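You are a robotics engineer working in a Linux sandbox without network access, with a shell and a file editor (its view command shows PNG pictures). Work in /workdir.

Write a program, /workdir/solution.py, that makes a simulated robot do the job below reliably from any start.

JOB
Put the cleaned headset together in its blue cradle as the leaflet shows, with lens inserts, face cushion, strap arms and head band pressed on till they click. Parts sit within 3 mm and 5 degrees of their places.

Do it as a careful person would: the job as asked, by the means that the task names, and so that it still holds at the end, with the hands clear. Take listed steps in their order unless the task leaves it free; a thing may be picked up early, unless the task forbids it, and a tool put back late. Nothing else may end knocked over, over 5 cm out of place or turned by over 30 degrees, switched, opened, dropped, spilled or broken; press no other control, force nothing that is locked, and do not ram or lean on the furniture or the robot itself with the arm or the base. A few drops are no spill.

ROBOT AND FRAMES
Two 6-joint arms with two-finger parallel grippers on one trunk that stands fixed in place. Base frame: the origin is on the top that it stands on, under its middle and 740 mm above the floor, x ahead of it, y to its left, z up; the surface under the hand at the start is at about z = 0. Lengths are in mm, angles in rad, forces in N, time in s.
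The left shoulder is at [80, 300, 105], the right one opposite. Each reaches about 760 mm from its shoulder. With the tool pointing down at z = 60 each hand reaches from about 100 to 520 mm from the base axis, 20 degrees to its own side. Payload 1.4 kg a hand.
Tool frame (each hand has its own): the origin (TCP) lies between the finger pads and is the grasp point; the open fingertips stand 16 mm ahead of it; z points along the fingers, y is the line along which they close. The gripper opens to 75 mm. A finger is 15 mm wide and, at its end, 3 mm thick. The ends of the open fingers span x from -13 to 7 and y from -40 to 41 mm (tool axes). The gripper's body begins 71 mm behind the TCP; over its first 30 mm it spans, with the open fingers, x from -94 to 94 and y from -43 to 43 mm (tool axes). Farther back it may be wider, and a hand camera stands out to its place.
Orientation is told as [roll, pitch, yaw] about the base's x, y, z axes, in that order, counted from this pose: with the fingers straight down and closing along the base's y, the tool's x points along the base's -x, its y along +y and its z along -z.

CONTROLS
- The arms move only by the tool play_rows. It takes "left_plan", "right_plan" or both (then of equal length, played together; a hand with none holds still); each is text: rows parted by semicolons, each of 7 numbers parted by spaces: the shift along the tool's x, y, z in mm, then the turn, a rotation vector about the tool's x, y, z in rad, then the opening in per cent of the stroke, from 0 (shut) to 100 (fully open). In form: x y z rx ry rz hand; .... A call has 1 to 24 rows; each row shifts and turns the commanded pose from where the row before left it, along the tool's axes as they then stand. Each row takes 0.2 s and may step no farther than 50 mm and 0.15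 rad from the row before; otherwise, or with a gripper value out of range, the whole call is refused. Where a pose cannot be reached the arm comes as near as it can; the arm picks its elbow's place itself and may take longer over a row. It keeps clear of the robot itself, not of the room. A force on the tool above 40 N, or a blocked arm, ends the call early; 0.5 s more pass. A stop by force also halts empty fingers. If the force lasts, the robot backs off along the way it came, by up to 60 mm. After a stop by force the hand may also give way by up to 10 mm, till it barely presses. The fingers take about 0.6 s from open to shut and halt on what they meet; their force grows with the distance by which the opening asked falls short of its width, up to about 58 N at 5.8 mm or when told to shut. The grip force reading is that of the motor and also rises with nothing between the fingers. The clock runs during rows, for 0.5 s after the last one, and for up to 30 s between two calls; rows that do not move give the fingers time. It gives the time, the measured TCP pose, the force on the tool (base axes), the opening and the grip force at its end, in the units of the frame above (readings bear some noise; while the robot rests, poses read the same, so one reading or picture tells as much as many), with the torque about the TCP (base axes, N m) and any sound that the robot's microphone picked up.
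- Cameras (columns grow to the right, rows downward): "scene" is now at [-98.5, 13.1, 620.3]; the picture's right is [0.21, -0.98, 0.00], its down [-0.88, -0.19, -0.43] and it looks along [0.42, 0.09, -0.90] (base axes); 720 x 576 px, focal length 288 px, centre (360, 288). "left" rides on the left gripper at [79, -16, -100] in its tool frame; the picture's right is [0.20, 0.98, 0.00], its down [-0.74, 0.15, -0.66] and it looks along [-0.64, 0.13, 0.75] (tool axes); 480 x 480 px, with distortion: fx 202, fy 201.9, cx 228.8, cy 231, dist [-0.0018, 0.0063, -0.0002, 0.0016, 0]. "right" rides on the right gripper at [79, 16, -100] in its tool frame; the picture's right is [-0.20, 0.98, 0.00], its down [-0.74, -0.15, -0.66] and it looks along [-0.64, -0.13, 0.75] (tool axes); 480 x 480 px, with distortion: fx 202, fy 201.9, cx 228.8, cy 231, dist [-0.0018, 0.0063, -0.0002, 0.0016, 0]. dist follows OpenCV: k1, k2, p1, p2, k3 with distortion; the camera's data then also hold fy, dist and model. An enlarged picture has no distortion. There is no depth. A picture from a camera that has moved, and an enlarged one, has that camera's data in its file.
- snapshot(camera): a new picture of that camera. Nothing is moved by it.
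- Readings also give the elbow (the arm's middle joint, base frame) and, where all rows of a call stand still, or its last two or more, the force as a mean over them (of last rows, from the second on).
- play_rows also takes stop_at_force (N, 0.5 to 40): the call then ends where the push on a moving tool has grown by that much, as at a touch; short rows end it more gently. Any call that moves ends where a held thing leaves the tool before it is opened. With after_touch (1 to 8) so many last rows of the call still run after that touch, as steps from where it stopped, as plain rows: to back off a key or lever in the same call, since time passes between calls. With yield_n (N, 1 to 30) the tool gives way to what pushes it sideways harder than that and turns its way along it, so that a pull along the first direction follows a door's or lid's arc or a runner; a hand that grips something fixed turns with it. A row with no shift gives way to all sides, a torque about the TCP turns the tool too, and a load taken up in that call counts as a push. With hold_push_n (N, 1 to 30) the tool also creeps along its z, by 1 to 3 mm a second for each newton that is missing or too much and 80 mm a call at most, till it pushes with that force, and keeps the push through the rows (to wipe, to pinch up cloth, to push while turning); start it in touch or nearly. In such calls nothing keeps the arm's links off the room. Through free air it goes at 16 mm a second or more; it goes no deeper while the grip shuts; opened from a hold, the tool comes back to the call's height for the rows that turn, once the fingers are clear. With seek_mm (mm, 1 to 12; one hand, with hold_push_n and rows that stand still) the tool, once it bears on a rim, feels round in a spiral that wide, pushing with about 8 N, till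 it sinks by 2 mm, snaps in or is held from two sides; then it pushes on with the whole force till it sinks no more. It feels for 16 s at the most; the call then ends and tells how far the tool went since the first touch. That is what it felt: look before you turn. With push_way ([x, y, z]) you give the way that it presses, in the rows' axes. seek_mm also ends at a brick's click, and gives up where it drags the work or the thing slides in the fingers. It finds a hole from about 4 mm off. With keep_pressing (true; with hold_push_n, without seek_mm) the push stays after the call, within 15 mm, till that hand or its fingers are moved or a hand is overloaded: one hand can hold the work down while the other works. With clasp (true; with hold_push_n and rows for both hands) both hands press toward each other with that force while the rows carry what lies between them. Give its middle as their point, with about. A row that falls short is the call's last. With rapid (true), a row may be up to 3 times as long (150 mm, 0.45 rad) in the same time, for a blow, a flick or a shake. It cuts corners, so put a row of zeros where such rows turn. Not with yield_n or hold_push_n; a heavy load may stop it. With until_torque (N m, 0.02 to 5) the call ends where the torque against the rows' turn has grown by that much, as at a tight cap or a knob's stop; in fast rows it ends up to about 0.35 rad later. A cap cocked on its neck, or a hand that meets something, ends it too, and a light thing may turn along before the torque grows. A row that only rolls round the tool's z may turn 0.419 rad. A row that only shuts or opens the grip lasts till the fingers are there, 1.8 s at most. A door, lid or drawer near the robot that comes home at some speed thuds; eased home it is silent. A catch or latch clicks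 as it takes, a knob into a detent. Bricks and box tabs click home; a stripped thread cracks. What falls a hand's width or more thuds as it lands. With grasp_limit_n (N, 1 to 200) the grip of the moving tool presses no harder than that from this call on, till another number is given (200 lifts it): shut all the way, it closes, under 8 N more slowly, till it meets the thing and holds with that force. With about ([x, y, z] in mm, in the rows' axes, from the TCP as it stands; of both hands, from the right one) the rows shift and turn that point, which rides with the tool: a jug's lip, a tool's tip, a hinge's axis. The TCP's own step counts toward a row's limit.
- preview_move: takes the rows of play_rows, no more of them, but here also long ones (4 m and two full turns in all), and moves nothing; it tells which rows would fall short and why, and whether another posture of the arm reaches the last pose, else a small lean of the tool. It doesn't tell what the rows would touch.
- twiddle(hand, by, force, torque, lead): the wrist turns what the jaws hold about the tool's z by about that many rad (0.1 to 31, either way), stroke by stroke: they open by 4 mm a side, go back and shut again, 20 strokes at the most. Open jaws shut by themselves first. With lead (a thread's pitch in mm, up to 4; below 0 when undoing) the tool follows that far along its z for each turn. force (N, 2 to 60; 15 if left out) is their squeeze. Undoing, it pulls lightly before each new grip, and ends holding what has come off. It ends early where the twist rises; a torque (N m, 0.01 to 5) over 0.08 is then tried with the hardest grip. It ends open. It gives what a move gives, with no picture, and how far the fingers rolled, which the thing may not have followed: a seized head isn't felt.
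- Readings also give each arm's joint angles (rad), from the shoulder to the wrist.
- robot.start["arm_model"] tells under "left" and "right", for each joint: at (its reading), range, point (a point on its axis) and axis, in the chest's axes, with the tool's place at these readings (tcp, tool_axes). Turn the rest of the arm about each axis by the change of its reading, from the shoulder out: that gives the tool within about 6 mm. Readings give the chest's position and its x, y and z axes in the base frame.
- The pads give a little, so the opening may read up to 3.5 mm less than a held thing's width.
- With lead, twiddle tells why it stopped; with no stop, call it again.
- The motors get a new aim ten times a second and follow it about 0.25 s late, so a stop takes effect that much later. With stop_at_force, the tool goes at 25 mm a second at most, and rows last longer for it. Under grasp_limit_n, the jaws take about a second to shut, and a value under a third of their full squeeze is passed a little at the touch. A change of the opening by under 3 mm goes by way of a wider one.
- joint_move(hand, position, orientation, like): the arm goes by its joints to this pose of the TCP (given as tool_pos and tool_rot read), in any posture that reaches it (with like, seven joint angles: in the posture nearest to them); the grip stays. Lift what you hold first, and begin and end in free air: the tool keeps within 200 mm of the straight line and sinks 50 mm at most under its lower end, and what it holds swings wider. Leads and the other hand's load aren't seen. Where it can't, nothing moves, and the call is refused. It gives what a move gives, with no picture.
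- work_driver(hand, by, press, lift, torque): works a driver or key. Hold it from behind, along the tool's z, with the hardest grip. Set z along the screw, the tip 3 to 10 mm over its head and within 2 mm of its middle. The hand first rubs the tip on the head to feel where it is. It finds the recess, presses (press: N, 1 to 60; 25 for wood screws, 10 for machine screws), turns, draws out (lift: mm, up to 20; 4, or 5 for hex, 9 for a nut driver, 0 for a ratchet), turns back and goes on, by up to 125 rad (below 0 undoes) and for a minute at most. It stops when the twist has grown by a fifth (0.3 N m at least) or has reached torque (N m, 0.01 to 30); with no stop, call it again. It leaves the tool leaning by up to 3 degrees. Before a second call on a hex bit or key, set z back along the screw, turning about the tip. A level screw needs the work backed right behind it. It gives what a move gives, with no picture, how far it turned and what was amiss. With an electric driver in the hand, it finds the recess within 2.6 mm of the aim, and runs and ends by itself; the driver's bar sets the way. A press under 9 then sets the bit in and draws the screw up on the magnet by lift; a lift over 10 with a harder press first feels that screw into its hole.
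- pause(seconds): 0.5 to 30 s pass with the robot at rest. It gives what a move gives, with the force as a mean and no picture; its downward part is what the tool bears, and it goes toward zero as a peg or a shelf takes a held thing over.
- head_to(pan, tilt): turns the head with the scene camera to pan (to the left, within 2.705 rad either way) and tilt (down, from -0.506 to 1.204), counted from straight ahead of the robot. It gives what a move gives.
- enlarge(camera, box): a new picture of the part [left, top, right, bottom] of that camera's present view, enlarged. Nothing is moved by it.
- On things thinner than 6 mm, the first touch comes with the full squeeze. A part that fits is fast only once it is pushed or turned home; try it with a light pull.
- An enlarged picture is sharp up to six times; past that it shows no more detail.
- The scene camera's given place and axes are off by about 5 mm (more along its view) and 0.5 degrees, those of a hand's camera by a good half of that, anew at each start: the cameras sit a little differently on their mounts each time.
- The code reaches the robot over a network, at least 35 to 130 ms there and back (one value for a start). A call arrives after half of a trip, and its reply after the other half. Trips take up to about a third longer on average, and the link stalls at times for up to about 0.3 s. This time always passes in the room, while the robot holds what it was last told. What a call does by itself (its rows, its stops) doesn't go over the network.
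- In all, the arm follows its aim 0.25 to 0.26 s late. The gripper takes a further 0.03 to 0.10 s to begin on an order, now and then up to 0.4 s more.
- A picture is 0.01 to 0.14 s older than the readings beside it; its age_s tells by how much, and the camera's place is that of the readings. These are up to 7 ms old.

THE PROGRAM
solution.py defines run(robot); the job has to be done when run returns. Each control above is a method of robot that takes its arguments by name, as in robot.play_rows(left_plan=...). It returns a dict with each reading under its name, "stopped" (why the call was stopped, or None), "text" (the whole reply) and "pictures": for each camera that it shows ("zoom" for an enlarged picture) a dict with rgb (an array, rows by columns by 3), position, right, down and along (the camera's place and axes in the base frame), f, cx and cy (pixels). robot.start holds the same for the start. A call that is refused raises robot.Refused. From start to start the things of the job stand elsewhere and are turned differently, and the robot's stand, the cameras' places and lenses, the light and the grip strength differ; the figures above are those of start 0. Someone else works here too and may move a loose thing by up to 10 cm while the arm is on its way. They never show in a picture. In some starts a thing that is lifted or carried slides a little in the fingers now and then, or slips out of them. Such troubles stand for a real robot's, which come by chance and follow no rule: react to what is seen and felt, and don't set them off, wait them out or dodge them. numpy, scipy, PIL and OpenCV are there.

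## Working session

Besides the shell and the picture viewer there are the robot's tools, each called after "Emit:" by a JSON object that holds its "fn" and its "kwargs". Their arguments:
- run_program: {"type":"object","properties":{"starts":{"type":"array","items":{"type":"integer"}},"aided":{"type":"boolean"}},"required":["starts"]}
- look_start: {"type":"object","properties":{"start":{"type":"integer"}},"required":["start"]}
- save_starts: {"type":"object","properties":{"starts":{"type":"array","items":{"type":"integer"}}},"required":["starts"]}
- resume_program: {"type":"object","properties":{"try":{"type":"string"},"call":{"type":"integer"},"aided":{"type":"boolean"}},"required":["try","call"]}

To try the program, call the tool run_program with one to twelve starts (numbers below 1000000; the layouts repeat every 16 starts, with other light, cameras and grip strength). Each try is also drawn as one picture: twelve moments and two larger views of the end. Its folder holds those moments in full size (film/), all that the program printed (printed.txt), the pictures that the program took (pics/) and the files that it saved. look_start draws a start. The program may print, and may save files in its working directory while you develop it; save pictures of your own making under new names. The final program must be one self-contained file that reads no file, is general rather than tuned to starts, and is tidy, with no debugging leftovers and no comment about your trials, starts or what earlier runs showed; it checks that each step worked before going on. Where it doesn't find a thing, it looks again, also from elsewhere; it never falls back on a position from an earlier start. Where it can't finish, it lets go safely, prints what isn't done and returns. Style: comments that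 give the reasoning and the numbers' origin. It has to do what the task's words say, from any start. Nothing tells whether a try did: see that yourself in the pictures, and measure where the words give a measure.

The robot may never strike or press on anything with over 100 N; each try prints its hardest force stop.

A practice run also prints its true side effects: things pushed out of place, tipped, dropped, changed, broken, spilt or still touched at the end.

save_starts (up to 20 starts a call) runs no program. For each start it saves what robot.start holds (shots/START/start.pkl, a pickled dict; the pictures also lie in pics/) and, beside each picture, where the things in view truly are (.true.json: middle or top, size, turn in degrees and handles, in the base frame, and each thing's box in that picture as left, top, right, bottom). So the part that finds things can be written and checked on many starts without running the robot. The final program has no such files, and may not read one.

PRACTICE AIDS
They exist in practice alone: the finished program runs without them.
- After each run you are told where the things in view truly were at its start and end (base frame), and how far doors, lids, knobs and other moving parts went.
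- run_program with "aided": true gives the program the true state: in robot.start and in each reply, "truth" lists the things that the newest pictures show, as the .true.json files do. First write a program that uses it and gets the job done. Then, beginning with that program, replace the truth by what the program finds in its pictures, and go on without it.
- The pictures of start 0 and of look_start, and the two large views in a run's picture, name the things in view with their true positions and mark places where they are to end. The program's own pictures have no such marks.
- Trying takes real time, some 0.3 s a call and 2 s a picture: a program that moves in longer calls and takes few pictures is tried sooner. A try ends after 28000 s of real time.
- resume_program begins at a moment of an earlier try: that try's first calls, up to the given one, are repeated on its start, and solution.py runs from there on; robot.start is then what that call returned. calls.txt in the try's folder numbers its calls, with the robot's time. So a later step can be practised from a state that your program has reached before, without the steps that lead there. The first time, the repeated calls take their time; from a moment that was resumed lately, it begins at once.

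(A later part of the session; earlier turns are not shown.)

```bash
cd /workdir; ls; wc -l src/*.py
```

```text
__pycache__
build.sh
dev
pics
runs
shots
solution.py
src
start0
   73 src/10_poses.py
   95 src/20_kin.py
  237 src/30_shapes.py
  230 src/40_fit.py
  166 src/50_arm.py
   86 src/60_parts.py
   64 src/70_find.py
  216 src/75_scene.py
  181 src/77_plan.py
  269 src/80_job.py
 1617 total
```

```bash
cd /workdir; cat src/10_poses.py src/20_kin.py src/30_shapes.py
```

```text
import collections
import contextlib
import itertools

import cv2
import numpy as np
from scipy.linalg import block_diag
from scipy.spatial import cKDTree
from scipy.spatial.transform import Rotation

# ---------------------------------------------------------------------------
# Poses: 4 x 4 matrices, lengths in mm, angles in rad
# ---------------------------------------------------------------------------

X, Y, Z = np.eye(3)
DOWN = np.diag([-1.0, 1, -1, 1])  # the tool at orientation [0, 0, 0]


def pose(place=(0, 0, 0), turn=(0, 0, 0)):
    """A pose from a place and a rotation vector."""
    T = np.eye(4)
    T[:3, :3] = cv2.Rodrigues(np.asarray(turn, float))[0]
    T[:3, 3] = place
    return T


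def twist(T):
    """The place and the rotation vector of a pose, as six numbers."""
    return np.r_[T[:3, 3], Rotation.from_matrix(T[:3, :3]).as_rotvec()]


def inv(T):
    back = np.eye(4)
    back[:3, :3] = T[:3, :3].T
    back[:3, 3] = -T[:3, 3] @ T[:3, :3]
    return back


def apply(T, points):
    return np.asarray(points, float) @ T[:3, :3].T + T[:3, 3]


def raised(T, height):
    return pose(height * Z) @ T


def heading(T):
    return np.arctan2(T[1, 0], T[0, 0])


def norm(v):
    return np.linalg.norm(v, axis=-1)


class Frame:
    """A pose that rides on another one (on the base frame if there is none)."""

    def __init__(self, local, parent=None):
        self.local, self.parent = local, parent

    @property
    def world(self):
        return self.parent.world @ self.local if self.parent else self.local

    def lineage(self):
        return [self] + (self.parent.lineage() if self.parent else [])

    def ride(self, parent):
        """Change the parent without moving."""
        self.local = inv(parent.world) @ self.world if parent else self.world
        self.parent = parent


# ---------------------------------------------------------------------------
# Kinematics and bulk of an arm. Link lengths and joint ranges are those of
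# robot.start["arm_model"], without its third joint, which cannot move.
# ---------------------------------------------------------------------------

SIDES = {"left": 1, "right": -1}
LOWEST = np.array([-2.583, -1.536, 0.5, -1.536, 0.035, -2.059])  # the elbow stays 0.5 rad bent
HIGHEST = np.array([3.019, 2.059, 3.054, 1.536, 3.107, 2.059])
UPPER_ARM, FOREARM, WRIST, HAND = 264.0, (-60.0, 0, 245.0), 74.2, (44.0, 0, 166.1)
PAD = np.array([0, 0, 8.5])  # middle of the round fingertip: 16 mm less half the finger's width


def arm_base(side):
    return np.array([60.0, 300 * SIDES[side], 105])


def joint_frames(side, q):
    """The frame after each joint, the joint axes in those frames, and the tool's pose."""
    s = SIDES[side]
    axes = (-s * Z, Y, Y, Y, -s * X, -s * Z)
    offsets = (arm_base(side), 20 * X, UPPER_ARM * Z, FOREARM, WRIST * Z, 0 * Z)
    T, frames = np.eye(4), []
    for axis, offset, angle in zip(axes, offsets, q - [0, 0, 0, 0, np.pi / 2, 0]):
        T = T @ pose(offset, axis * angle)
        frames.append(T)
    return frames, axes, T @ pose(HAND)


def forward(side, q):
    return joint_frames(side, q)[2]


def inverse(side, T):
    """Joint angles, elbow up. Beyond reach the elbow comes out straight, which is out of range."""
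    s = SIDES[side]
    wrist = T[:3, 3] - T[:3, :3] @ HAND - arm_base(side)
    azimuth = np.arctan2(wrist[1], wrist[0])
    M = pose(turn=-azimuth * Z)[:3, :3] @ T[:3, :3]
    pitch = np.arctan2(M[0, 2], M[2, 2]) % (2 * np.pi)
    out = np.hypot(wrist[0], wrist[1]) - 20 - WRIST * np.sin(pitch)
    up = wrist[2] - WRIST * np.cos(pitch)
    forearm = norm(FOREARM)
    bend = np.arccos(np.clip((out ** 2 + up ** 2 - UPPER_ARM ** 2 - forearm ** 2) / (2 * UPPER_ARM * forearm), -1, 1))
    shoulder = np.arctan2(out, up) - np.arctan2(forearm * np.sin(bend), UPPER_ARM + forearm * np.cos(bend))
    elbow = bend - np.arctan2(FOREARM[0], FOREARM[2])
    return np.array([-s * azimuth, shoulder, elbow, pitch - shoulder - elbow,
                     np.pi / 2 + s * np.arcsin(np.clip(M[1, 2], -1, 1)), -s * np.arctan2(M[1, 0], M[1, 1])])


def leeway(q):
    """How far the nearest joint is from the end of its range."""
    return min((q - LOWEST).min(), (HIGHEST - q).min())


def jacobian(side, q, point):
    """How a point that rides with the tool moves with each joint (3 x 6)."""
    frames, axes, _ = joint_frames(side, q)
    return np.array([np.cross(T[:3, :3] @ axis, point - T[:3, 3]) for T, axis in zip(frames, axes)]).T


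# A finger is a wedge with a fin toward -x. Levels: z, least x, greatest x, thickness.
FINGER = ((14.5, -4, 4, 3), (9, -11, 7, 3.4), (2, -17, 7, 4.6), (-7, -24, 7, 7), (-18, -33, 7, 11),
          (-31, -44, 7, 16), (-45, -58, 9, 22), (-60, -92, 11, 26))


def hand_spheres(side, width):
    """The gripper as spheres (x, y, z, radius) in the tool frame."""
    spheres = [(x, way * (width + t) / 2, z, t / 2) for z, x0, x1, t in FINGER for way in (-1, 1)
               for x in np.linspace(x0 + t / 2, x1 - t / 2, 2 if z > 10 else 4)]
    spheres += [(x, y, -86, 22) for x in (-76, -44, -10) for y in (-26, 26)]
    lens_side = -16 * SIDES[side]
    spheres += [(-44, 0, -125, 36), (10, lens_side / 3, -125, 12), (35, lens_side / 2, -118, 12),
                (58, lens_side, -114, 12), (85, lens_side, -108, 22)]
    return np.array(spheres, float)


# The links as spheres: joint frame, then x, y, z in it and the radius.
LINKS = ([(1, 0, 0, z, 48) for z in (70, 135, 200)] + [(2, 0, 0, 0, 55)]
         + [(2, -60, 0, z, 42) for z in (30, 85, 140, 195)] + [(3, 0, 0, 0, 48), (3, 0, 0, 40, 48), (4, 0, 0, 0, 48)])


# The arms' feet and the head's mast, which leans back, as spheres. They are some 20 mm larger than
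# life: this is where preview_move has the robot keep clear of itself.
FEET = [(65, s * 300 + y, z, radius) for s in SIDES.values()
        for y, z, radius in ((-74, 30, 54), (-37, 30, 54), (37, 30, 54), (74, 30, 54), (0, 50, 72), (0, 95, 72))]
BODY = np.array(FEET + [(-z / 3, 0, z, 75 if z < 60 else 52) for z in range(10, 500, 40)])


def arm_spheres(side, q, hand):
    """The links and the given tool-frame spheres in the base frame."""
    frames, _, tool = joint_frames(side, q)
    links = np.array([np.r_[apply(frames[j], place), radius] for j, *place, radius in LINKS])
    return np.vstack([links, np.c_[apply(tool, hand[:, :3]), hand[:, 3]]])


# ---------------------------------------------------------------------------
# Shapes, as measured with the cameras. Each stands on z = 0 with its long
# side along x; the visor's nose notch and the rings' gaps face -y.
# ---------------------------------------------------------------------------

SHARP, SMOOTH, PLAIN = 2, 1, 0  # which edges of a solid show: creases too, its outline, none


def loft(rings, kind=SMOOTH):
    """A closed solid through rings of equally many points: vertices, triangles, kind."""
    rings = np.asarray(rings, float)
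    count, n, _ = rings.shape
    vertices = np.vstack([rings.reshape(-1, 3), rings[0].mean(0), rings[-1].mean(0)])
    i = np.arange(n)
    j = (i + 1) % n
    last = (count - 1) * n
    faces = [np.c_[j, i, np.full(n, count * n)], np.c_[i + last, j + last, np.full(n, count * n + 1)]]
    for a in range(0, last, n):
        faces += [np.c_[i + a, j + a, j + a + n], np.c_[i + a, j + a + n, i + a + n]]
    faces = np.vstack(faces)
    return vertices, faces if np.linalg.det(vertices[faces]).sum() > 0 else faces[:, ::-1], kind


def level(xy, z):
    return np.c_[xy, np.full(len(xy), float(z))]


def lathe(x, y, profile, n=28, kind=SMOOTH):
    """A round solid from (radius, z) pairs; the polygon is widened to the circle's mean radius."""
    a = np.arange(n) * 2 * np.pi / n
    circle = np.c_[np.cos(a), np.sin(a)] * (1 + (1 - np.cos(np.pi / n)) * 2 / 3)
    return loft([level(r * circle + [x, y], z) for r, z in profile], kind)


def disc(x, y, radius, z, n=28):
    """A round mark on a face: a glass, a hole, a screw head."""
    return lathe(x, y, [(radius, z + 0.05), (radius - 1, z + 0.1)], n)


def rounded(a, b, r, n):
    """The outline of a rectangle with half sides a, b and corners of radius r in n pieces."""
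    t = np.linspace(0, np.pi / 2, n + 1)
    return np.vstack([np.c_[sx * (a - r) + r * np.cos(t + u), sy * (b - r) + r * np.sin(t + u)]
                      for sx, sy, u in ((1, -1, -np.pi / 2), (1, 1, 0), (-1, 1, np.pi / 2), (-1, -1, np.pi))])


def box(x, y, a, b, z0, z1, fillet=0.0, kind=SMOOTH):
    if not fillet:
        return loft([level(np.array([[a, -b], [a, b], [-a, b], [-a, -b]]) + [x, y], z) for z in (z0, z1)], kind)
    near = 0.29 * fillet  # 1 - cos 45 degrees
    steps = [(fillet, z0), (near, z0 + near), (0, z0 + fillet), (0, z1 - fillet), (near, z1 - near), (fillet, z1)]
    return loft([level(rounded(a - d, b - d, max(fillet - d, 0.05), 2) + [x, y], z) for d, z in steps], kind)


def sweep(path, sections):
    """Rings from cross-sections (outward, z) along a level path."""
    d = np.diff(path, axis=0)
    d /= norm(d)[:, None]
    along = np.vstack([d[:1], d[1:] + d[:-1], d[-1:]])
    along /= norm(along)[:, None]
    return np.array([np.c_[p + np.outer(s[:, 0], [u[1], -u[0]]), s[:, 1]] for p, u, s in zip(path, along, sections)])


class Mesh:
    """Solids that can be drawn: which edges show from a camera, and what they hide."""

    def __init__(self, solids):
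        starts = np.cumsum([0] + [len(v) for v, _, _ in solids])
        self.vertices = np.vstack([v for v, _, _ in solids])
        self.faces = np.vstack([f + start for (_, f, _), start in zip(solids, starts)])
        corners = self.vertices[self.faces]
        cross = np.cross(corners[:, 1] - corners[:, 0], corners[:, 2] - corners[:, 0])
        self.areas = norm(cross) / 2
        self.normals = cross / (2 * self.areas[:, None] + 1e-12)
        # Each edge belongs to two faces, so sorting pairs them up.
        edges = np.sort(self.faces[:, [0, 1, 1, 2, 2, 0]].reshape(-1, 2), axis=1)
        order = np.lexsort(edges.T)
        pairs = (order // 3).reshape(-1, 2)
        kinds = np.concatenate([np.full(len(f), kind) for _, f, kind in solids])[pairs[:, 0]]
        flatness = (self.normals[pairs[:, 0]] * self.normals[pairs[:, 1]]).sum(1)
        keep = (flatness < 0.99999) & (kinds != PLAIN)
        self.edges, self.pairs = edges[order[::2]][keep], pairs[keep]
        self.creases = ((flatness < 0.5) & (kinds == SHARP))[keep]

    def surface(self, count):
        """Points strewn evenly over the faces."""
        rng = np.random.default_rng(0)
        total = np.cumsum(self.areas)
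        faces = self.faces[np.searchsorted(total, (np.arange(count) + 0.5) / count * total[-1])]
        return (self.vertices[faces] * rng.dirichlet(np.ones(3), count)[:, :, None]).sum(1)

    def facing(self, T):
        return ((inv(T)[:3, 3] - self.vertices[self.faces[:, 0]]) * self.normals).sum(1) > 0

    def nearness(self, T, rays):
        """1 / depth of the nearest face along each ray (x, y, 1), or 0. T is the pose in the camera."""
        corners = apply(T, self.vertices)[self.faces[self.facing(T)]]
        corners = corners[np.abs(np.linalg.det(corners)) > 1e-6]
        if not len(corners) or not len(rays):
            return np.zeros(len(rays))
        # A ray hits a triangle where it is a positive mix of the three corners.
        mix = np.linalg.inv(corners).astype(np.float32)
        rays = level(rays, 1).astype(np.float32)
        a, b, c = (rays @ mix[:, :, k].T for k in range(3))
        return np.where(np.minimum(np.minimum(a, b), c) >= 0, a + b + c, 0).max(1)

    def outline(self, T, spacing):
        """Points on the edges that face the camera, with their normals in the picture."""
        front = self.facing(T)[self.pairs]
        index = np.flatnonzero((front[:, 0] != front[:, 1]) | (front[:, 0] & self.creases))
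        ends = apply(T, self.vertices)[self.edges[index]]
        ahead = ends[:, :, 2].min(1) > 15
        index, ends = index[ahead], ends[ahead]
        span = np.diff(ends[:, :, :2] / ends[:, :, 2:], axis=1)[:, 0]
        length = np.minimum(norm(span), 3)
        total = np.cumsum(length)
        at = np.arange(spacing / 2, length.sum() - 1e-9, spacing)
        k = np.searchsorted(total, at)
        t = 1 - (total[k] - at) / length[k]
        t = t * ends[k, 0, 2] / (t * ends[k, 0, 2] + (1 - t) * ends[k, 1, 2])  # undo the perspective
        points = ends[k, 0] + t[:, None] * (ends[k, 1] - ends[k, 0])
        normals = span[k, ::-1] * [1, -1] / norm(span[k])[:, None]
        out = self.normals[self.pairs[index[k]]].sum(1) @ T[:3, :3].T
        inward = (normals * (out[:, :2] - out[:, 2:] * points[:, :2] / points[:, 2:])).sum(1) < 0
        normals[inward] *= -1
        return points, normals


PLATE, BARREL_TOP, PIN_TOP = 53.0, 61.0, 70.0  # heights on the visor, from the table
BARREL, PIN, SOCKET = (32.0, 4.0), 75.0, 91.5  # places on the visor, either side of its middle
SLOTS = ((0, 0, 8), (56, 0, 8))  # where the straps stand in their rack
BOTH = (-1, 1)


def cradle_shape():
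    solids = [box(0, 0, 115, 70, 0, 8, 1.5, SHARP)]
    for s, t in itertools.product(BOTH, BOTH):
        solids += [disc(s * 103, t * 58, 3.8, 9.2, 12), box(s * 40, t * 53.1, 12.7, 6.8, 6, 23.8, 1.5)]
    return Mesh(solids)


def visor_shape():
    def face(a, b, r, z):
        return level(np.vstack([rounded(a, b, r, 6), [[-18.6, -b], [-7.85, -24.3], [7.85, -24.3], [18.6, -b]]]), z)

    solids = [loft([face(84.9, 46, 29.5, z) for z in (8, 48.5)]),
              loft([face(82.8, 44.7, 29.2, z) for z in (49.5, PLATE)], SHARP)]
    for s in BOTH:
        x, y = s * BARREL[0], BARREL[1]
        solids += [lathe(x, y, [(18.9, PLATE), (18.9, 57), (17, BARREL_TOP)]), disc(x, y, 15.9, BARREL_TOP),
                   lathe(s * PIN, 0, [(2.9, PLATE), (2.9, PIN_TOP - 2), (1.9, PIN_TOP)], 10),
                   box(s * SOCKET, 0, 6.35, 14.3, 18, PLATE)]
    return Mesh(solids)


def lens_shape():
    return Mesh([lathe(0, 0, [(23, 0), (23, 12.2), (22, 13.2)], 36), disc(0, 0, 17.8, 13.2, 36)])


def open_ring(back=()):
    """The middle line of the spacer and the cushion, from one side of the gap round to the other."""
    corners = rounded(PIN, 37, 22, 4)
    return np.vstack([[[23, -37]], corners[:10], np.array([[x, 37] for x in back]).reshape(-1, 2),
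                      corners[10:], [[-23, -37]]])


def spacer_shape():
    path, wall, height = open_ring(), 3.83, 9.85
    solids = [loft(sweep(path, [np.array([[-wall, 0], [wall, 0], [wall, height], [-wall, height]])] * len(path)), SHARP)]
    for s in BOTH:
        solids += [lathe(s * PIN, 0, [(7.55, 0), (7.55, height + 0.02)], 16, SHARP), disc(s * PIN, 0, 3.3, height, 12)]
    return Mesh(solids)


def cushion_shape():
    def section(top):  # a hard base 8.1 mm high under a rounded pad of foam
        foam = top - 8.1
        half = np.array([[4.34, 0], [4.34, 8.1], [5.89, 8.4], [6.29, 8.1 + 0.27 * foam], [4.97, 8.1 + 0.92 * foam],
                         [2.64, 8.1 + 1.04 * foam]])
        return np.vstack([half, half[::-1] * [-1, 1]])

    tops = [21.4, 25.4, 27.4, 29.4, 30.4, 31.3, 31.8, 30.9, 30.1, 27.9, 25.8, 22.4, 21.3]
    ring = loft(sweep(open_ring((35, 15, -15, -35)), [section(top) for top in tops + tops[::-1]]))
    return Mesh([ring] + [lathe(s * PIN, 0, [(7.36, 0), (7.36, 9)], 16) for s in BOTH])


def strap_shape():
    def blade(*steps):
        return loft([level(rounded(a, b, 0.8, 2), z) for a, b, z in steps])

    return Mesh([blade((2.1, 9, 0), (3, 11.1, 3), (3, 11.1, 92.5)), box(0, 0, 5.9, 13.9, 91.5, 98.6, 1.2),
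                 blade((3, 11.1, 98.6), (3, 11.1, 117.5), (2.2, 9.3, 119.7))])


def band_shape():
    t = np.linspace(0, np.pi, 21)
    path = np.c_[91.7 * np.cos(t), 27.4 + 52.3 * np.sin(t)]
    arch = sweep(path, [np.array([[-1.8, -13.3], [1.8, -13.3], [1.8, 13.3], [-1.8, 13.3]])] * len(path))
    return Mesh([loft(arch[:, :, [0, 2, 1]]), box(0, 0, 30.9, 16.75, 70.85, 88.8, 3),
                 lathe(0, 0, [(11.95, 88.8), (11.95, 91.5)], 24)]
                + [box(s * SOCKET, 0, 6.5, 14.4, 0, 26.7) for s in BOTH])


def rack_shape():
    return Mesh([box(28, 0, 50, 25, 0, 8.2, kind=SHARP)] + [box(x, 0, 11.6, 19.5, 8.2, 30.3, kind=SHARP) for x, _, _ in SLOTS])


def leaflet_shape():
    """A board that leans back from its front edge at y = 0."""
    return Mesh([loft([[[x, 0, 0], [x, 4, 0], [x, 141, 263], [x, 137, 265]] for x in (-210, 210)])])


def gripper_shape(width):
    """The gripper as its own camera sees it."""
    levels = ((16, -0.44, 1.16, 1.57, 1.94), (13, -8.05, 6.96, 2.12, 1.99), (-12.1, -27.2, 5.87, 7.57, 6.52),
              (-48, -56, 6.3, 22.2, 17.8))
    finger = np.array([[[x0, 0, z], [x1, 0, z], [x1, t1, z], [x0, t0, z]] for z, x0, x1, t1, t0 in levels])
    return Mesh([loft((finger + [0, width / 2, 0]) * [1, s, 1]) for s in BOTH]
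                + [box(-40, 0, 52, 80, -170, -47, kind=PLAIN)])


class Thing(Frame):
    """A shape at a pose.

    marks: (colour, points) pairs by which it is found. mixups: turns about z that its colours cannot tell apart.
    """

    def __init__(self, name, mesh, parent=None, marks=(), mixups=(0,)):
        super().__init__(np.eye(4), parent)
        self.name, self.mesh, self.marks, self.mixups = name, mesh, marks, mixups
        self.cloud = mesh.surface(int(min(mesh.areas.sum() / 5, 12000)))  # a point every 2 to 3 mm
        self.rests = [np.eye(4)]  # how it may rest on the table

    def corners(self):
        return apply(self.world, self.mesh.vertices)
```

```bash
cd /workdir; cat src/40_fit.py src/50_arm.py
```

```text
# ---------------------------------------------------------------------------
# Measuring: the shapes' edges are laid on the edges in the pictures
# ---------------------------------------------------------------------------


def camera_pose(picture):
    u, _, v = np.linalg.svd(np.c_[picture["right"], picture["down"], picture["along"]])
    T = pose(picture["position"])
    T[:3, :3] = u @ v
    return T


class View:
    """A picture, the frame of its camera, and the things and spheres that may block the sight."""

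    def __init__(self, picture, camera, things=(), spheres=np.zeros((0, 4))):
        self.rgb, self.camera, self.things, self.spheres = picture["rgb"], camera, list(things), spheres
        self.smooth = cv2.GaussianBlur(self.rgb.astype(np.float32), (0, 0), 0.8)
        self.f, self.centre = picture["f"], np.array([picture["cx"], picture["cy"]])
        self.size, self.nearness = np.array(self.rgb.shape[1::-1]), {}

    def pixels(self, points):
        """Where points of the base frame show."""
        local = apply(inv(self.camera.world), points)
        return local[..., :2] / np.maximum(local[..., 2:], 1) * self.f + self.centre

    def behind_spheres(self, points):
        eye = self.camera.world[:3, 3]
        sight, centres = points - eye, self.spheres[:, :3] - eye
        along = sight / norm(sight)[:, None] @ centres.T
        return (((centres ** 2).sum(1) - along ** 2 < self.spheres[:, 3] ** 2)
                & (along > 0) & (along < norm(sight)[:, None])).any(1)

    def outline(self, thing, gap=4):
        """The thing's edge points that nothing hides, in its own frame, and their normals."""
        to_camera = inv(self.camera.world)
        T = to_camera @ thing.world
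        points, normals = thing.mesh.outline(T, gap / self.f)
        rays = points[:, :2] / points[:, 2:]
        pixels = rays * self.f + self.centre
        k = np.flatnonzero(((pixels > 3) & (pixels < self.size - 4)).all(1))
        k = k[thing.mesh.nearness(T, rays[k] + normals[k] * 0.3 / self.f) < 1 / (points[k, 2] - 0.8)]
        k = k[~self.behind_spheres(apply(self.camera.world, points[k]))]
        for other in self.things:
            if other is thing or not len(k):
                continue
            extent = self.pixels(other.corners())
            if (extent.min(0) > pixels[k].max(0)).any() or (extent.max(0) < pixels[k].min(0)).any():
                continue
            for aside in (-3, 3):  # an edge within 3 pixels of being hidden is left out too
                near = other.mesh.nearness(to_camera @ other.world, rays[k] + normals[k] * aside / self.f)
                k = k[near < 1 / (points[k, 2] - 1.5)]
        return apply(inv(T), points[k]), normals[k]

    def edges_across(self, pixels, normals, reach):
        """The three strongest edges along each normal: their offsets in pixels and their contrast."""
        steps = np.arange(-reach - 2, reach + 3)
        profile = 0
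        for aside in (-1.5, 0, 1.5):
            at = pixels[:, None] + aside * (normals[:, ::-1] * [-1, 1])[:, None] + steps[:, None] * normals[:, None]
            profile = profile + cv2.remap(self.smooth, (at - 0.5).astype(np.float32), None, cv2.INTER_LINEAR,
                                          borderMode=cv2.BORDER_REPLICATE) / 3
        slope = norm(profile[:, 2:] - profile[:, :-2])
        before, here, after = slope[:, :-2], slope[:, 1:-1], slope[:, 2:]
        light = (profile[:, 3:-1] + profile[:, 1:-3]).mean(2) / 2 + 40
        contrast = np.where((here > before) & (here >= after), here / light, 0)
        offsets = steps[2:-2] + 0.5 * (before - after) / np.minimum(before - 2 * here + after, -1e-6)
        best = np.argsort(-contrast, axis=1)[:, :3]
        contrast = np.take_along_axis(contrast, best, 1)
        return np.where(contrast > 0.06, np.take_along_axis(offsets, best, 1), 99), contrast  # 0.06: above the grain

    def edge_nearness(self, covered):
        """By tolerance and for 8 directions, how near each pixel is to an edge; none count on the covered things."""
        if covered not in self.nearness:
            gx, gy = (cv2.Sobel(self.smooth, cv2.CV_32F, *way) / 4 for way in ((1, 0), (0, 1)))
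            xx, yy, xy = (gx * gx).sum(2), (gy * gy).sum(2), (gx * gy).sum(2)
            angle = np.arctan2(2 * xy, xx - yy) / 2
            contrast = 1000 * np.sqrt(xx + yy) / (self.smooth.mean(2) + 40)
            edges = cv2.Canny(np.int16(contrast * np.cos(angle)), np.int16(contrast * np.sin(angle)), 55, 90, L2gradient=True) > 0
            edges &= cv2.dilate(self.mask(covered), np.ones((7, 7), np.uint8)) == 0
            distances = np.array([cv2.distanceTransform(np.uint8(~(edges & (np.cos(2 * (angle - a)) > 0.75))), cv2.DIST_L2, 3)
                                  for a in np.arange(8, dtype=np.float32) * np.pi / 8])
            self.nearness = {covered: {}}
            for tolerance in (8, 6, 4, 3, 2):
                near = 1 / (1 + (np.minimum(distances, 999) / tolerance) ** 2)
                near -= 0.7 * np.array([cv2.blur(m, (8 * tolerance,) * 2) for m in near])  # clutter earns nothing
                near[:, [0, -1]] = near[:, :, [0, -1]] = 0
                self.nearness[covered][tolerance] = near
        return self.nearness[covered]

    def exposure(self, thing):
        """The share of a thing that is in the picture and not behind an arm."""
        points = apply(thing.world, thing.cloud[::10])
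        pixels = self.pixels(points)
        return np.mean(((pixels > 0) & (pixels < self.size)).all(1) & ~self.behind_spheres(points))

    def mask(self, things, arms=False):
        mask = np.zeros(self.rgb.shape[:2], np.uint8)
        if arms:
            coarse = np.stack(np.meshgrid(*(np.arange(2, end, 4) for end in self.size)), -1)
            far = apply(self.camera.world, 2000 * level((coarse.reshape(-1, 2) - self.centre) / self.f, 1))
            mask = cv2.resize(np.uint8(self.behind_spheres(far)).reshape(coarse.shape[:2]), mask.shape[::-1])
        for thing in things:
            for triangle in np.clip(self.pixels(thing.corners()), -9999, 9999).astype(np.int32)[thing.mesh.faces]:
                cv2.fillConvexPoly(mask, triangle, 1)
        return mask


def spread(shift, turn, pivot=np.eye(4)):
    """The expected error of a pose: its six columns are the twists along and about the pivot's axes."""
    R, place = pivot[:3, :3], pivot[:3, 3]
    return np.block([[R, np.cross(place, R.T).T], [0 * R, R]]) * np.r_[shift * np.ones(3), turn * np.ones(3)]


def level_spread(thing, shift, turn):
    """For a thing that rests on the table: it slides and turns about the upright, and hardly more."""
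    upright = inv(thing.world) @ pose(thing.corners().mean(0))
    return spread(np.array([shift, shift, 0.1]), np.array([0.002, 0.002, turn]), upright)


class Fit:
    """Least squares over some frames, each held to where it was by its expected error."""

    def __init__(self, free):
        self.frames = list(free)
        self.scale = block_diag(*free.values())  # the unknowns are counted in expected errors
        self.found = {}

    def poses(self):
        return [frame.local for frame in self.frames]

    def restore(self, poses=None):
        for frame, T in zip(self.frames, poses or self.before):
            frame.local = T

    def shift(self, unknowns):
        self.restore([T @ pose(t[:3], t[3:]) for T, t in zip(self.poses(), (self.scale @ unknowns).reshape(-1, 6))])

    def slopes(self, view, thing, points, normals):
        """How far each point moves along its normal, in pixels, with each unknown."""
        camera = view.camera.world
        points = apply(thing.world, points)
        local = apply(inv(camera), points)
        pull = view.f / local[:, 2:] * np.c_[normals, -(normals * local[:, :2]).sum(1) / local[:, 2]] @ camera[:3, :3].T
        columns = []
        for frame in self.frames:
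            sign = (frame in thing.lineage()) - (frame in view.camera.lineage())
            own = sign * pull @ frame.world[:3, :3]
            columns += [own, np.cross(apply(inv(frame.world), points), own)]
        return np.hstack(columns) @ self.scale

    def step(self, terms):
        """One Gauss-Newton step over (slopes, misses, weights) terms."""
        drift = np.concatenate([twist(inv(T) @ frame.local) for T, frame in zip(self.before, self.frames)])
        matrix, target = np.eye(len(drift)), -np.linalg.solve(self.scale, drift)
        for slopes, misses, weights in terms:
            matrix += slopes.T * weights @ slopes
            target += slopes.T * weights @ misses
        self.shift(np.linalg.solve(matrix, target))

    def rough(self, pairs, covered=()):
        """Search the whole range of expected errors for the poses at which most outline points lie near an edge.

        Thousands of guesses are scored with a wide tolerance; the best 150 then each climb on their own
        as it narrows, so that a near miss on the wrong edges cannot crowd out the right fit.
        """
        rng, sights = np.random.default_rng(0), []
        for view in dict.fromkeys(view for view, _ in pairs):
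            outlines = [(thing, *view.outline(thing)) for seen_in, thing in pairs if seen_in is view]
            pixels = np.vstack([view.pixels(apply(thing.world, points)) for thing, points, _ in outlines])
            if len(pixels) < 20:
                continue
            few = np.unique(np.linspace(0, len(pixels) - 1, 200).astype(int))
            normals = np.vstack([normals for _, _, normals in outlines])[few]
            slopes = [np.vstack([self.slopes(view, thing, points, np.tile(way, (len(points), 1)))
                                 for thing, points, _ in outlines])[few] for way in np.eye(2)]
            ways = np.round(np.arctan2(normals[:, 1], normals[:, 0]) * 8 / np.pi).astype(int) % 8
            hidden = tuple(thing for thing in covered if thing in view.things and (view, thing) not in pairs)
            sights.append((view, hidden, pixels[few].T.astype(np.float32), np.float32(slopes), ways))
        if not sights:
            return self
        stacked = np.vstack([np.vstack(slopes) for _, _, _, slopes, _ in sights])
        gains, directions = np.linalg.eigh(stacked.T @ stacked * 2 / len(stacked))  # pixels squared, by direction
        guesses = 1.3 * rng.standard_normal((6000, 1, len(gains)))
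        guesses[0] = 0
        for tolerance in (8, 8, 6, 4, 4, 3, 2, 2):
            scores = -0.5 * (guesses ** 2).sum(-1)
            for view, hidden, pixels, slopes, ways in sights:
                x, y = (np.clip(at + guesses.astype(np.float32) @ slope.T, 0, end - 1).astype(np.int32)
                        for at, slope, end in zip(pixels, slopes, view.size))
                scores += 0.25 * view.edge_nearness(hidden)[tolerance][ways, y, x].sum(-1)
            best = guesses[np.arange(len(guesses)), scores.argmax(1)][np.argsort(-scores.max(1))[:150]]
            strides = np.minimum(0.6 * tolerance / np.sqrt(np.abs(gains) + 1), 0.4)
            steps = rng.standard_normal((len(best), 30, len(gains))) * strides
            steps[:, 0] = 0
            guesses = best[:, None] + steps @ directions.T
        self.shift(best[0])
        return self

    def fine(self, pairs):
        """Fit (view, thing) pairs, with a reach and a tolerance in pixels that narrow from round to round."""
        for reach, tolerance in ((8, 4), (6, 2), (4, 1.2), (3, 0.8)):
            matches = []
            for view, thing in pairs:
                points, normals = view.outline(thing)
                self.found[view, thing] = np.zeros(0)
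                if len(points):
                    pixels = view.pixels(apply(thing.world, points))
                    matches.append((view, thing, points, normals, pixels, *view.edges_across(pixels, normals, reach)))
            for _ in range(4):
                terms = []
                for view, thing, points, normals, pixels, offsets, contrast in matches:
                    misses = offsets - ((view.pixels(apply(thing.world, points)) - pixels) * normals).sum(1)[:, None]
                    weights = contrast / (contrast + 0.15) / (1 + (misses / tolerance) ** 2) ** 2
                    best = np.arange(len(points)), weights.argmax(1)
                    self.found[view, thing] = misses[best]
                    # Neighbouring points err together, so each counts for less than its own precision;
                    # and a thing that fits badly is probably hidden, so its few matches are chance.
                    credit = 0.5 * np.mean(np.abs(misses[best]) < 2 * tolerance) ** 2
                    terms.append((self.slopes(view, thing, points, normals), misses[best], credit * weights[best] / tolerance))
                self.step(terms)
        return self

    def share(self, pairs):
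        """The share of the outline in these (view, thing) pairs that lies on an edge; 0 if hardly any is in sight."""
        misses = np.concatenate([self.found[pair] for pair in pairs if pair in self.found] + [[]])
        return np.mean(np.abs(misses) < 1.5) if len(misses) >= 25 else 0.0


# ---------------------------------------------------------------------------
# Driving an arm. Each joint is a spring with friction: it stops short of its
# command by a lag, and beyond that it pushes in proportion.
# ---------------------------------------------------------------------------

STROKE = 75.0
STIFFNESS = np.array([80, 80, 80, 10, 10, 10]) * 1e3  # N mm a rad, from command, reading and force in a press
USUAL_LAG = np.array([7, 16, 19, 21, 19, 16]) * 1e-3
SCATTER = 0.003  # a joint that is moved comes to rest about this far from its aim
LEVERS = np.array([450, 450, 350, 220, 200, 130])  # mm a rad, about the most that each joint moves anything


class Setback(Exception):
    """A step did not come off; the state has to be looked at afresh."""


class Arm:
    def __init__(self, robot, side):
        self.robot, self.side, self.reply = robot, side, robot.start
        self.command, self.opening = self.read_pose(), STROKE
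        self.bias = np.zeros(6)  # true joint angles less the read ones
        self.sightings = []  # postures, each with the bias seen there
        self.lag = {1: USUAL_LAG.copy(), -1: -USUAL_LAG}
        self.tool = Frame(self.command)
        self.camera = Frame(inv(self.command) @ camera_pose(robot.start["pictures"][side]), self.tool)
        self.gripper = Thing("gripper", gripper_shape(STROKE), self.tool)
        self.held, self.clicks = None, 0
        self.adrift = False  # a call broke off in a tight place, so the commanded pose may be a little different
        self.way_out = None  # in a tight place: the tool pose to withdraw to

    def reading(self, name):
        return self.reply[f"{self.side}_{name}"]

    def read_pose(self):
        return pose(self.reading("tool_pos"), Rotation.from_euler("xyz", self.reading("tool_rot")).as_rotvec()) @ DOWN

    @property
    def q(self):
        return inverse(self.side, self.read_pose()) + self.bias

    @property
    def aim(self):
        return inverse(self.side, self.command) + self.bias

    def spheres(self):
        return arm_spheres(self.side, self.q, hand_spheres(self.side, self.reading("width")))

    def load(self):
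        """The hand and what it holds, as spheres in the tool frame."""
        hand = hand_spheres(self.side, max(self.opening, self.reading("width")))
        if not self.held:
            return hand
        return np.vstack([hand, np.c_[apply(self.held.local, self.held.spheres[:, :3]), self.held.spheres[:, 3]]])

    def take_in(self, reply):
        self.reply = reply
        self.tool.local = forward(self.side, self.q)
        self.gripper.mesh = gripper_shape(self.reading("width"))
        self.listen(reply)

    def listen(self, reply):
        self.clicks += str(reply.get("heard")).count("snap")

    def trust_sight(self):
        """Keep the difference between the seen and the read pose for the next moves."""
        self.bias = self.bias + inverse(self.side, self.tool.local) - self.q
        self.sightings.append((self.q, self.bias))

    def recall(self, goal):
        """The bias changes with the posture: take it from the sightings nearest to the goal."""
        if self.sightings:
            postures, biases = np.array(self.sightings).transpose(1, 0, 2)
            self.bias = np.average(biases, 0, (norm((postures - goal) * LEVERS) ** 2 + 30 ** 2) ** -2)
            self.tool.local = forward(self.side, self.q)

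    def send(self, aims, rest=2, **options):
        """Command these joint angles one after another, in as many rows as their steps need."""
        steps, q0 = [], self.aim
        for q in aims:
            q = np.clip(q - self.bias, LOWEST + 0.01, HIGHEST - 0.01) + self.bias
            step = twist(inv(forward(self.side, q0)) @ forward(self.side, q))
            count = int(max(norm(step[:3]) / 42, norm(step[3:]) / 0.13)) + 1  # a row may go 50 mm and 0.15 rad
            steps += list(np.linspace(q0, q, count + 1)[1:])
            q0 = q
        steps += [q0] * rest
        for first in range(0, len(steps), 24):
            rows = []
            for q in steps[first:first + 24]:
                row = np.round(twist(inv(self.command) @ forward(self.side, q - self.bias)), 5)
                self.command = self.command @ pose(row[:3], row[3:])
                rows.append(" ".join(f"{v:.5f}" for v in row) + f" {100 * self.opening / STROKE:.1f}")
            self.take_in(self.robot.play_rows(**{f"{self.side}_plan": ";".join(rows)}, **options))
            if self.reply["stopped"] or "short by" in self.reply["text"]:
                self.command, self.adrift = self.read_pose(), True
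                if "commanded pose is now the measured one" not in self.reply["text"]:
                    self.anchor()
                raise Setback(f"{self.side} arm: {self.reply['stopped'] or 'a row fell short'}")

    def anchor(self):
        """Make the commanded pose known again after a broken call: rows only tell steps, joint_move tells a pose."""
        with contextlib.suppress(self.robot.Refused):
            self.take_in(self.robot.joint_move(
                hand=self.side, position=self.command[:3, 3].tolist(), like=list(self.reading("joint angles")),
                orientation=Rotation.from_matrix((self.command @ DOWN)[:3, :3]).as_euler("xyz").tolist()))

    def follow(self, path, free=True):
        """Go through these joint angles, each joint commanded ahead by its lag."""
        start, aims, way = self.q, [], np.zeros(6)
        lag = np.clip(self.aim - start, self.lag[-1] / 2, self.lag[1] / 2)  # half way in, friction holds a joint still
        before = start
        for q in path:
            going = np.abs(q - before) > 0.0015
            way = np.where(going, np.sign(q - before), way)
            before = np.where(going, q, before)
            lag = np.where(way > 0, self.lag[1], np.where(way < 0, self.lag[-1], lag))
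            aims.append(before + lag)
        self.send(aims)
        if free:
            left = self.aim - self.q
            for s in BOTH:
                # The lag is known where the joint slid, and at least this large where it stuck.
                known = (way == s) & ((np.abs(self.q - start) > 0.003) | (s * left > s * self.lag[s]))
                seen = s * np.clip(s * left, 0, 2 * USUAL_LAG)
                self.lag[s] = np.where(known, (self.lag[s] + seen) / 2, self.lag[s])

    def line(self, T, step=10, free=True):
        """Move the tool straight to T."""
        start = self.tool.local
        way = twist(inv(start) @ T)
        count = int(max(norm(way[:3]) / step, norm(way[3:]) / 0.06)) + 1
        path = [inverse(self.side, start @ pose(way[:3] * t, way[3:] * t)) for t in np.arange(1, count + 1) / count]
        if min(leeway(q - self.bias) for q in path) < -0.03:
            raise Setback(f"{self.side} arm: out of reach")
        self.follow(path, free)

    def trim(self, T, points, within, tries=6):
        """Bring points of the tool frame to where they lie with the tool at T; tells the miss that is left.

        Every joint that moves adds its scatter, so each try moves only those that gain more than they add.
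        Height counts less than the level miss, and a turn counts as its travel at 25 mm.
        """
        weights = np.r_[np.tile([1, 1, 0.5], len(points)) / np.sqrt(len(points)), [25] * 3]
        for attempt in itertools.count():
            now, q = self.tool.local, self.q
            miss = weights * np.r_[(apply(T, points) - apply(now, points)).ravel(), twist(T @ inv(now))[3:]]
            if norm(miss) < within or attempt == tries:
                return norm(miss)
            frames, axes, _ = joint_frames(self.side, q)
            slopes = weights[:, None] * np.vstack([jacobian(self.side, q, p) for p in apply(now, points)]
                                                  + [np.array([F[:3, :3] @ a for F, a in zip(frames, axes)]).T])
            options = []
            for used in list(itertools.product((0, 1), repeat=6))[1:]:
                part = slopes * used
                change = np.linalg.solve(part.T @ part + 10 * np.eye(6), part.T @ miss)
                options.append((norm(miss - part @ change) ** 2 + SCATTER ** 2 * (part ** 2).sum(), tuple(change)))
            self.follow([q + min(options)[1]])

    def lean(self, force, point):
        """The change of command that makes the tool push with this force at this point."""
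        return jacobian(self.side, self.q, point).T @ force / STIFFNESS

    def grip(self, opening, limit=200):
        self.opening = opening
        self.send([], rest=6, grasp_limit_n=limit)
```

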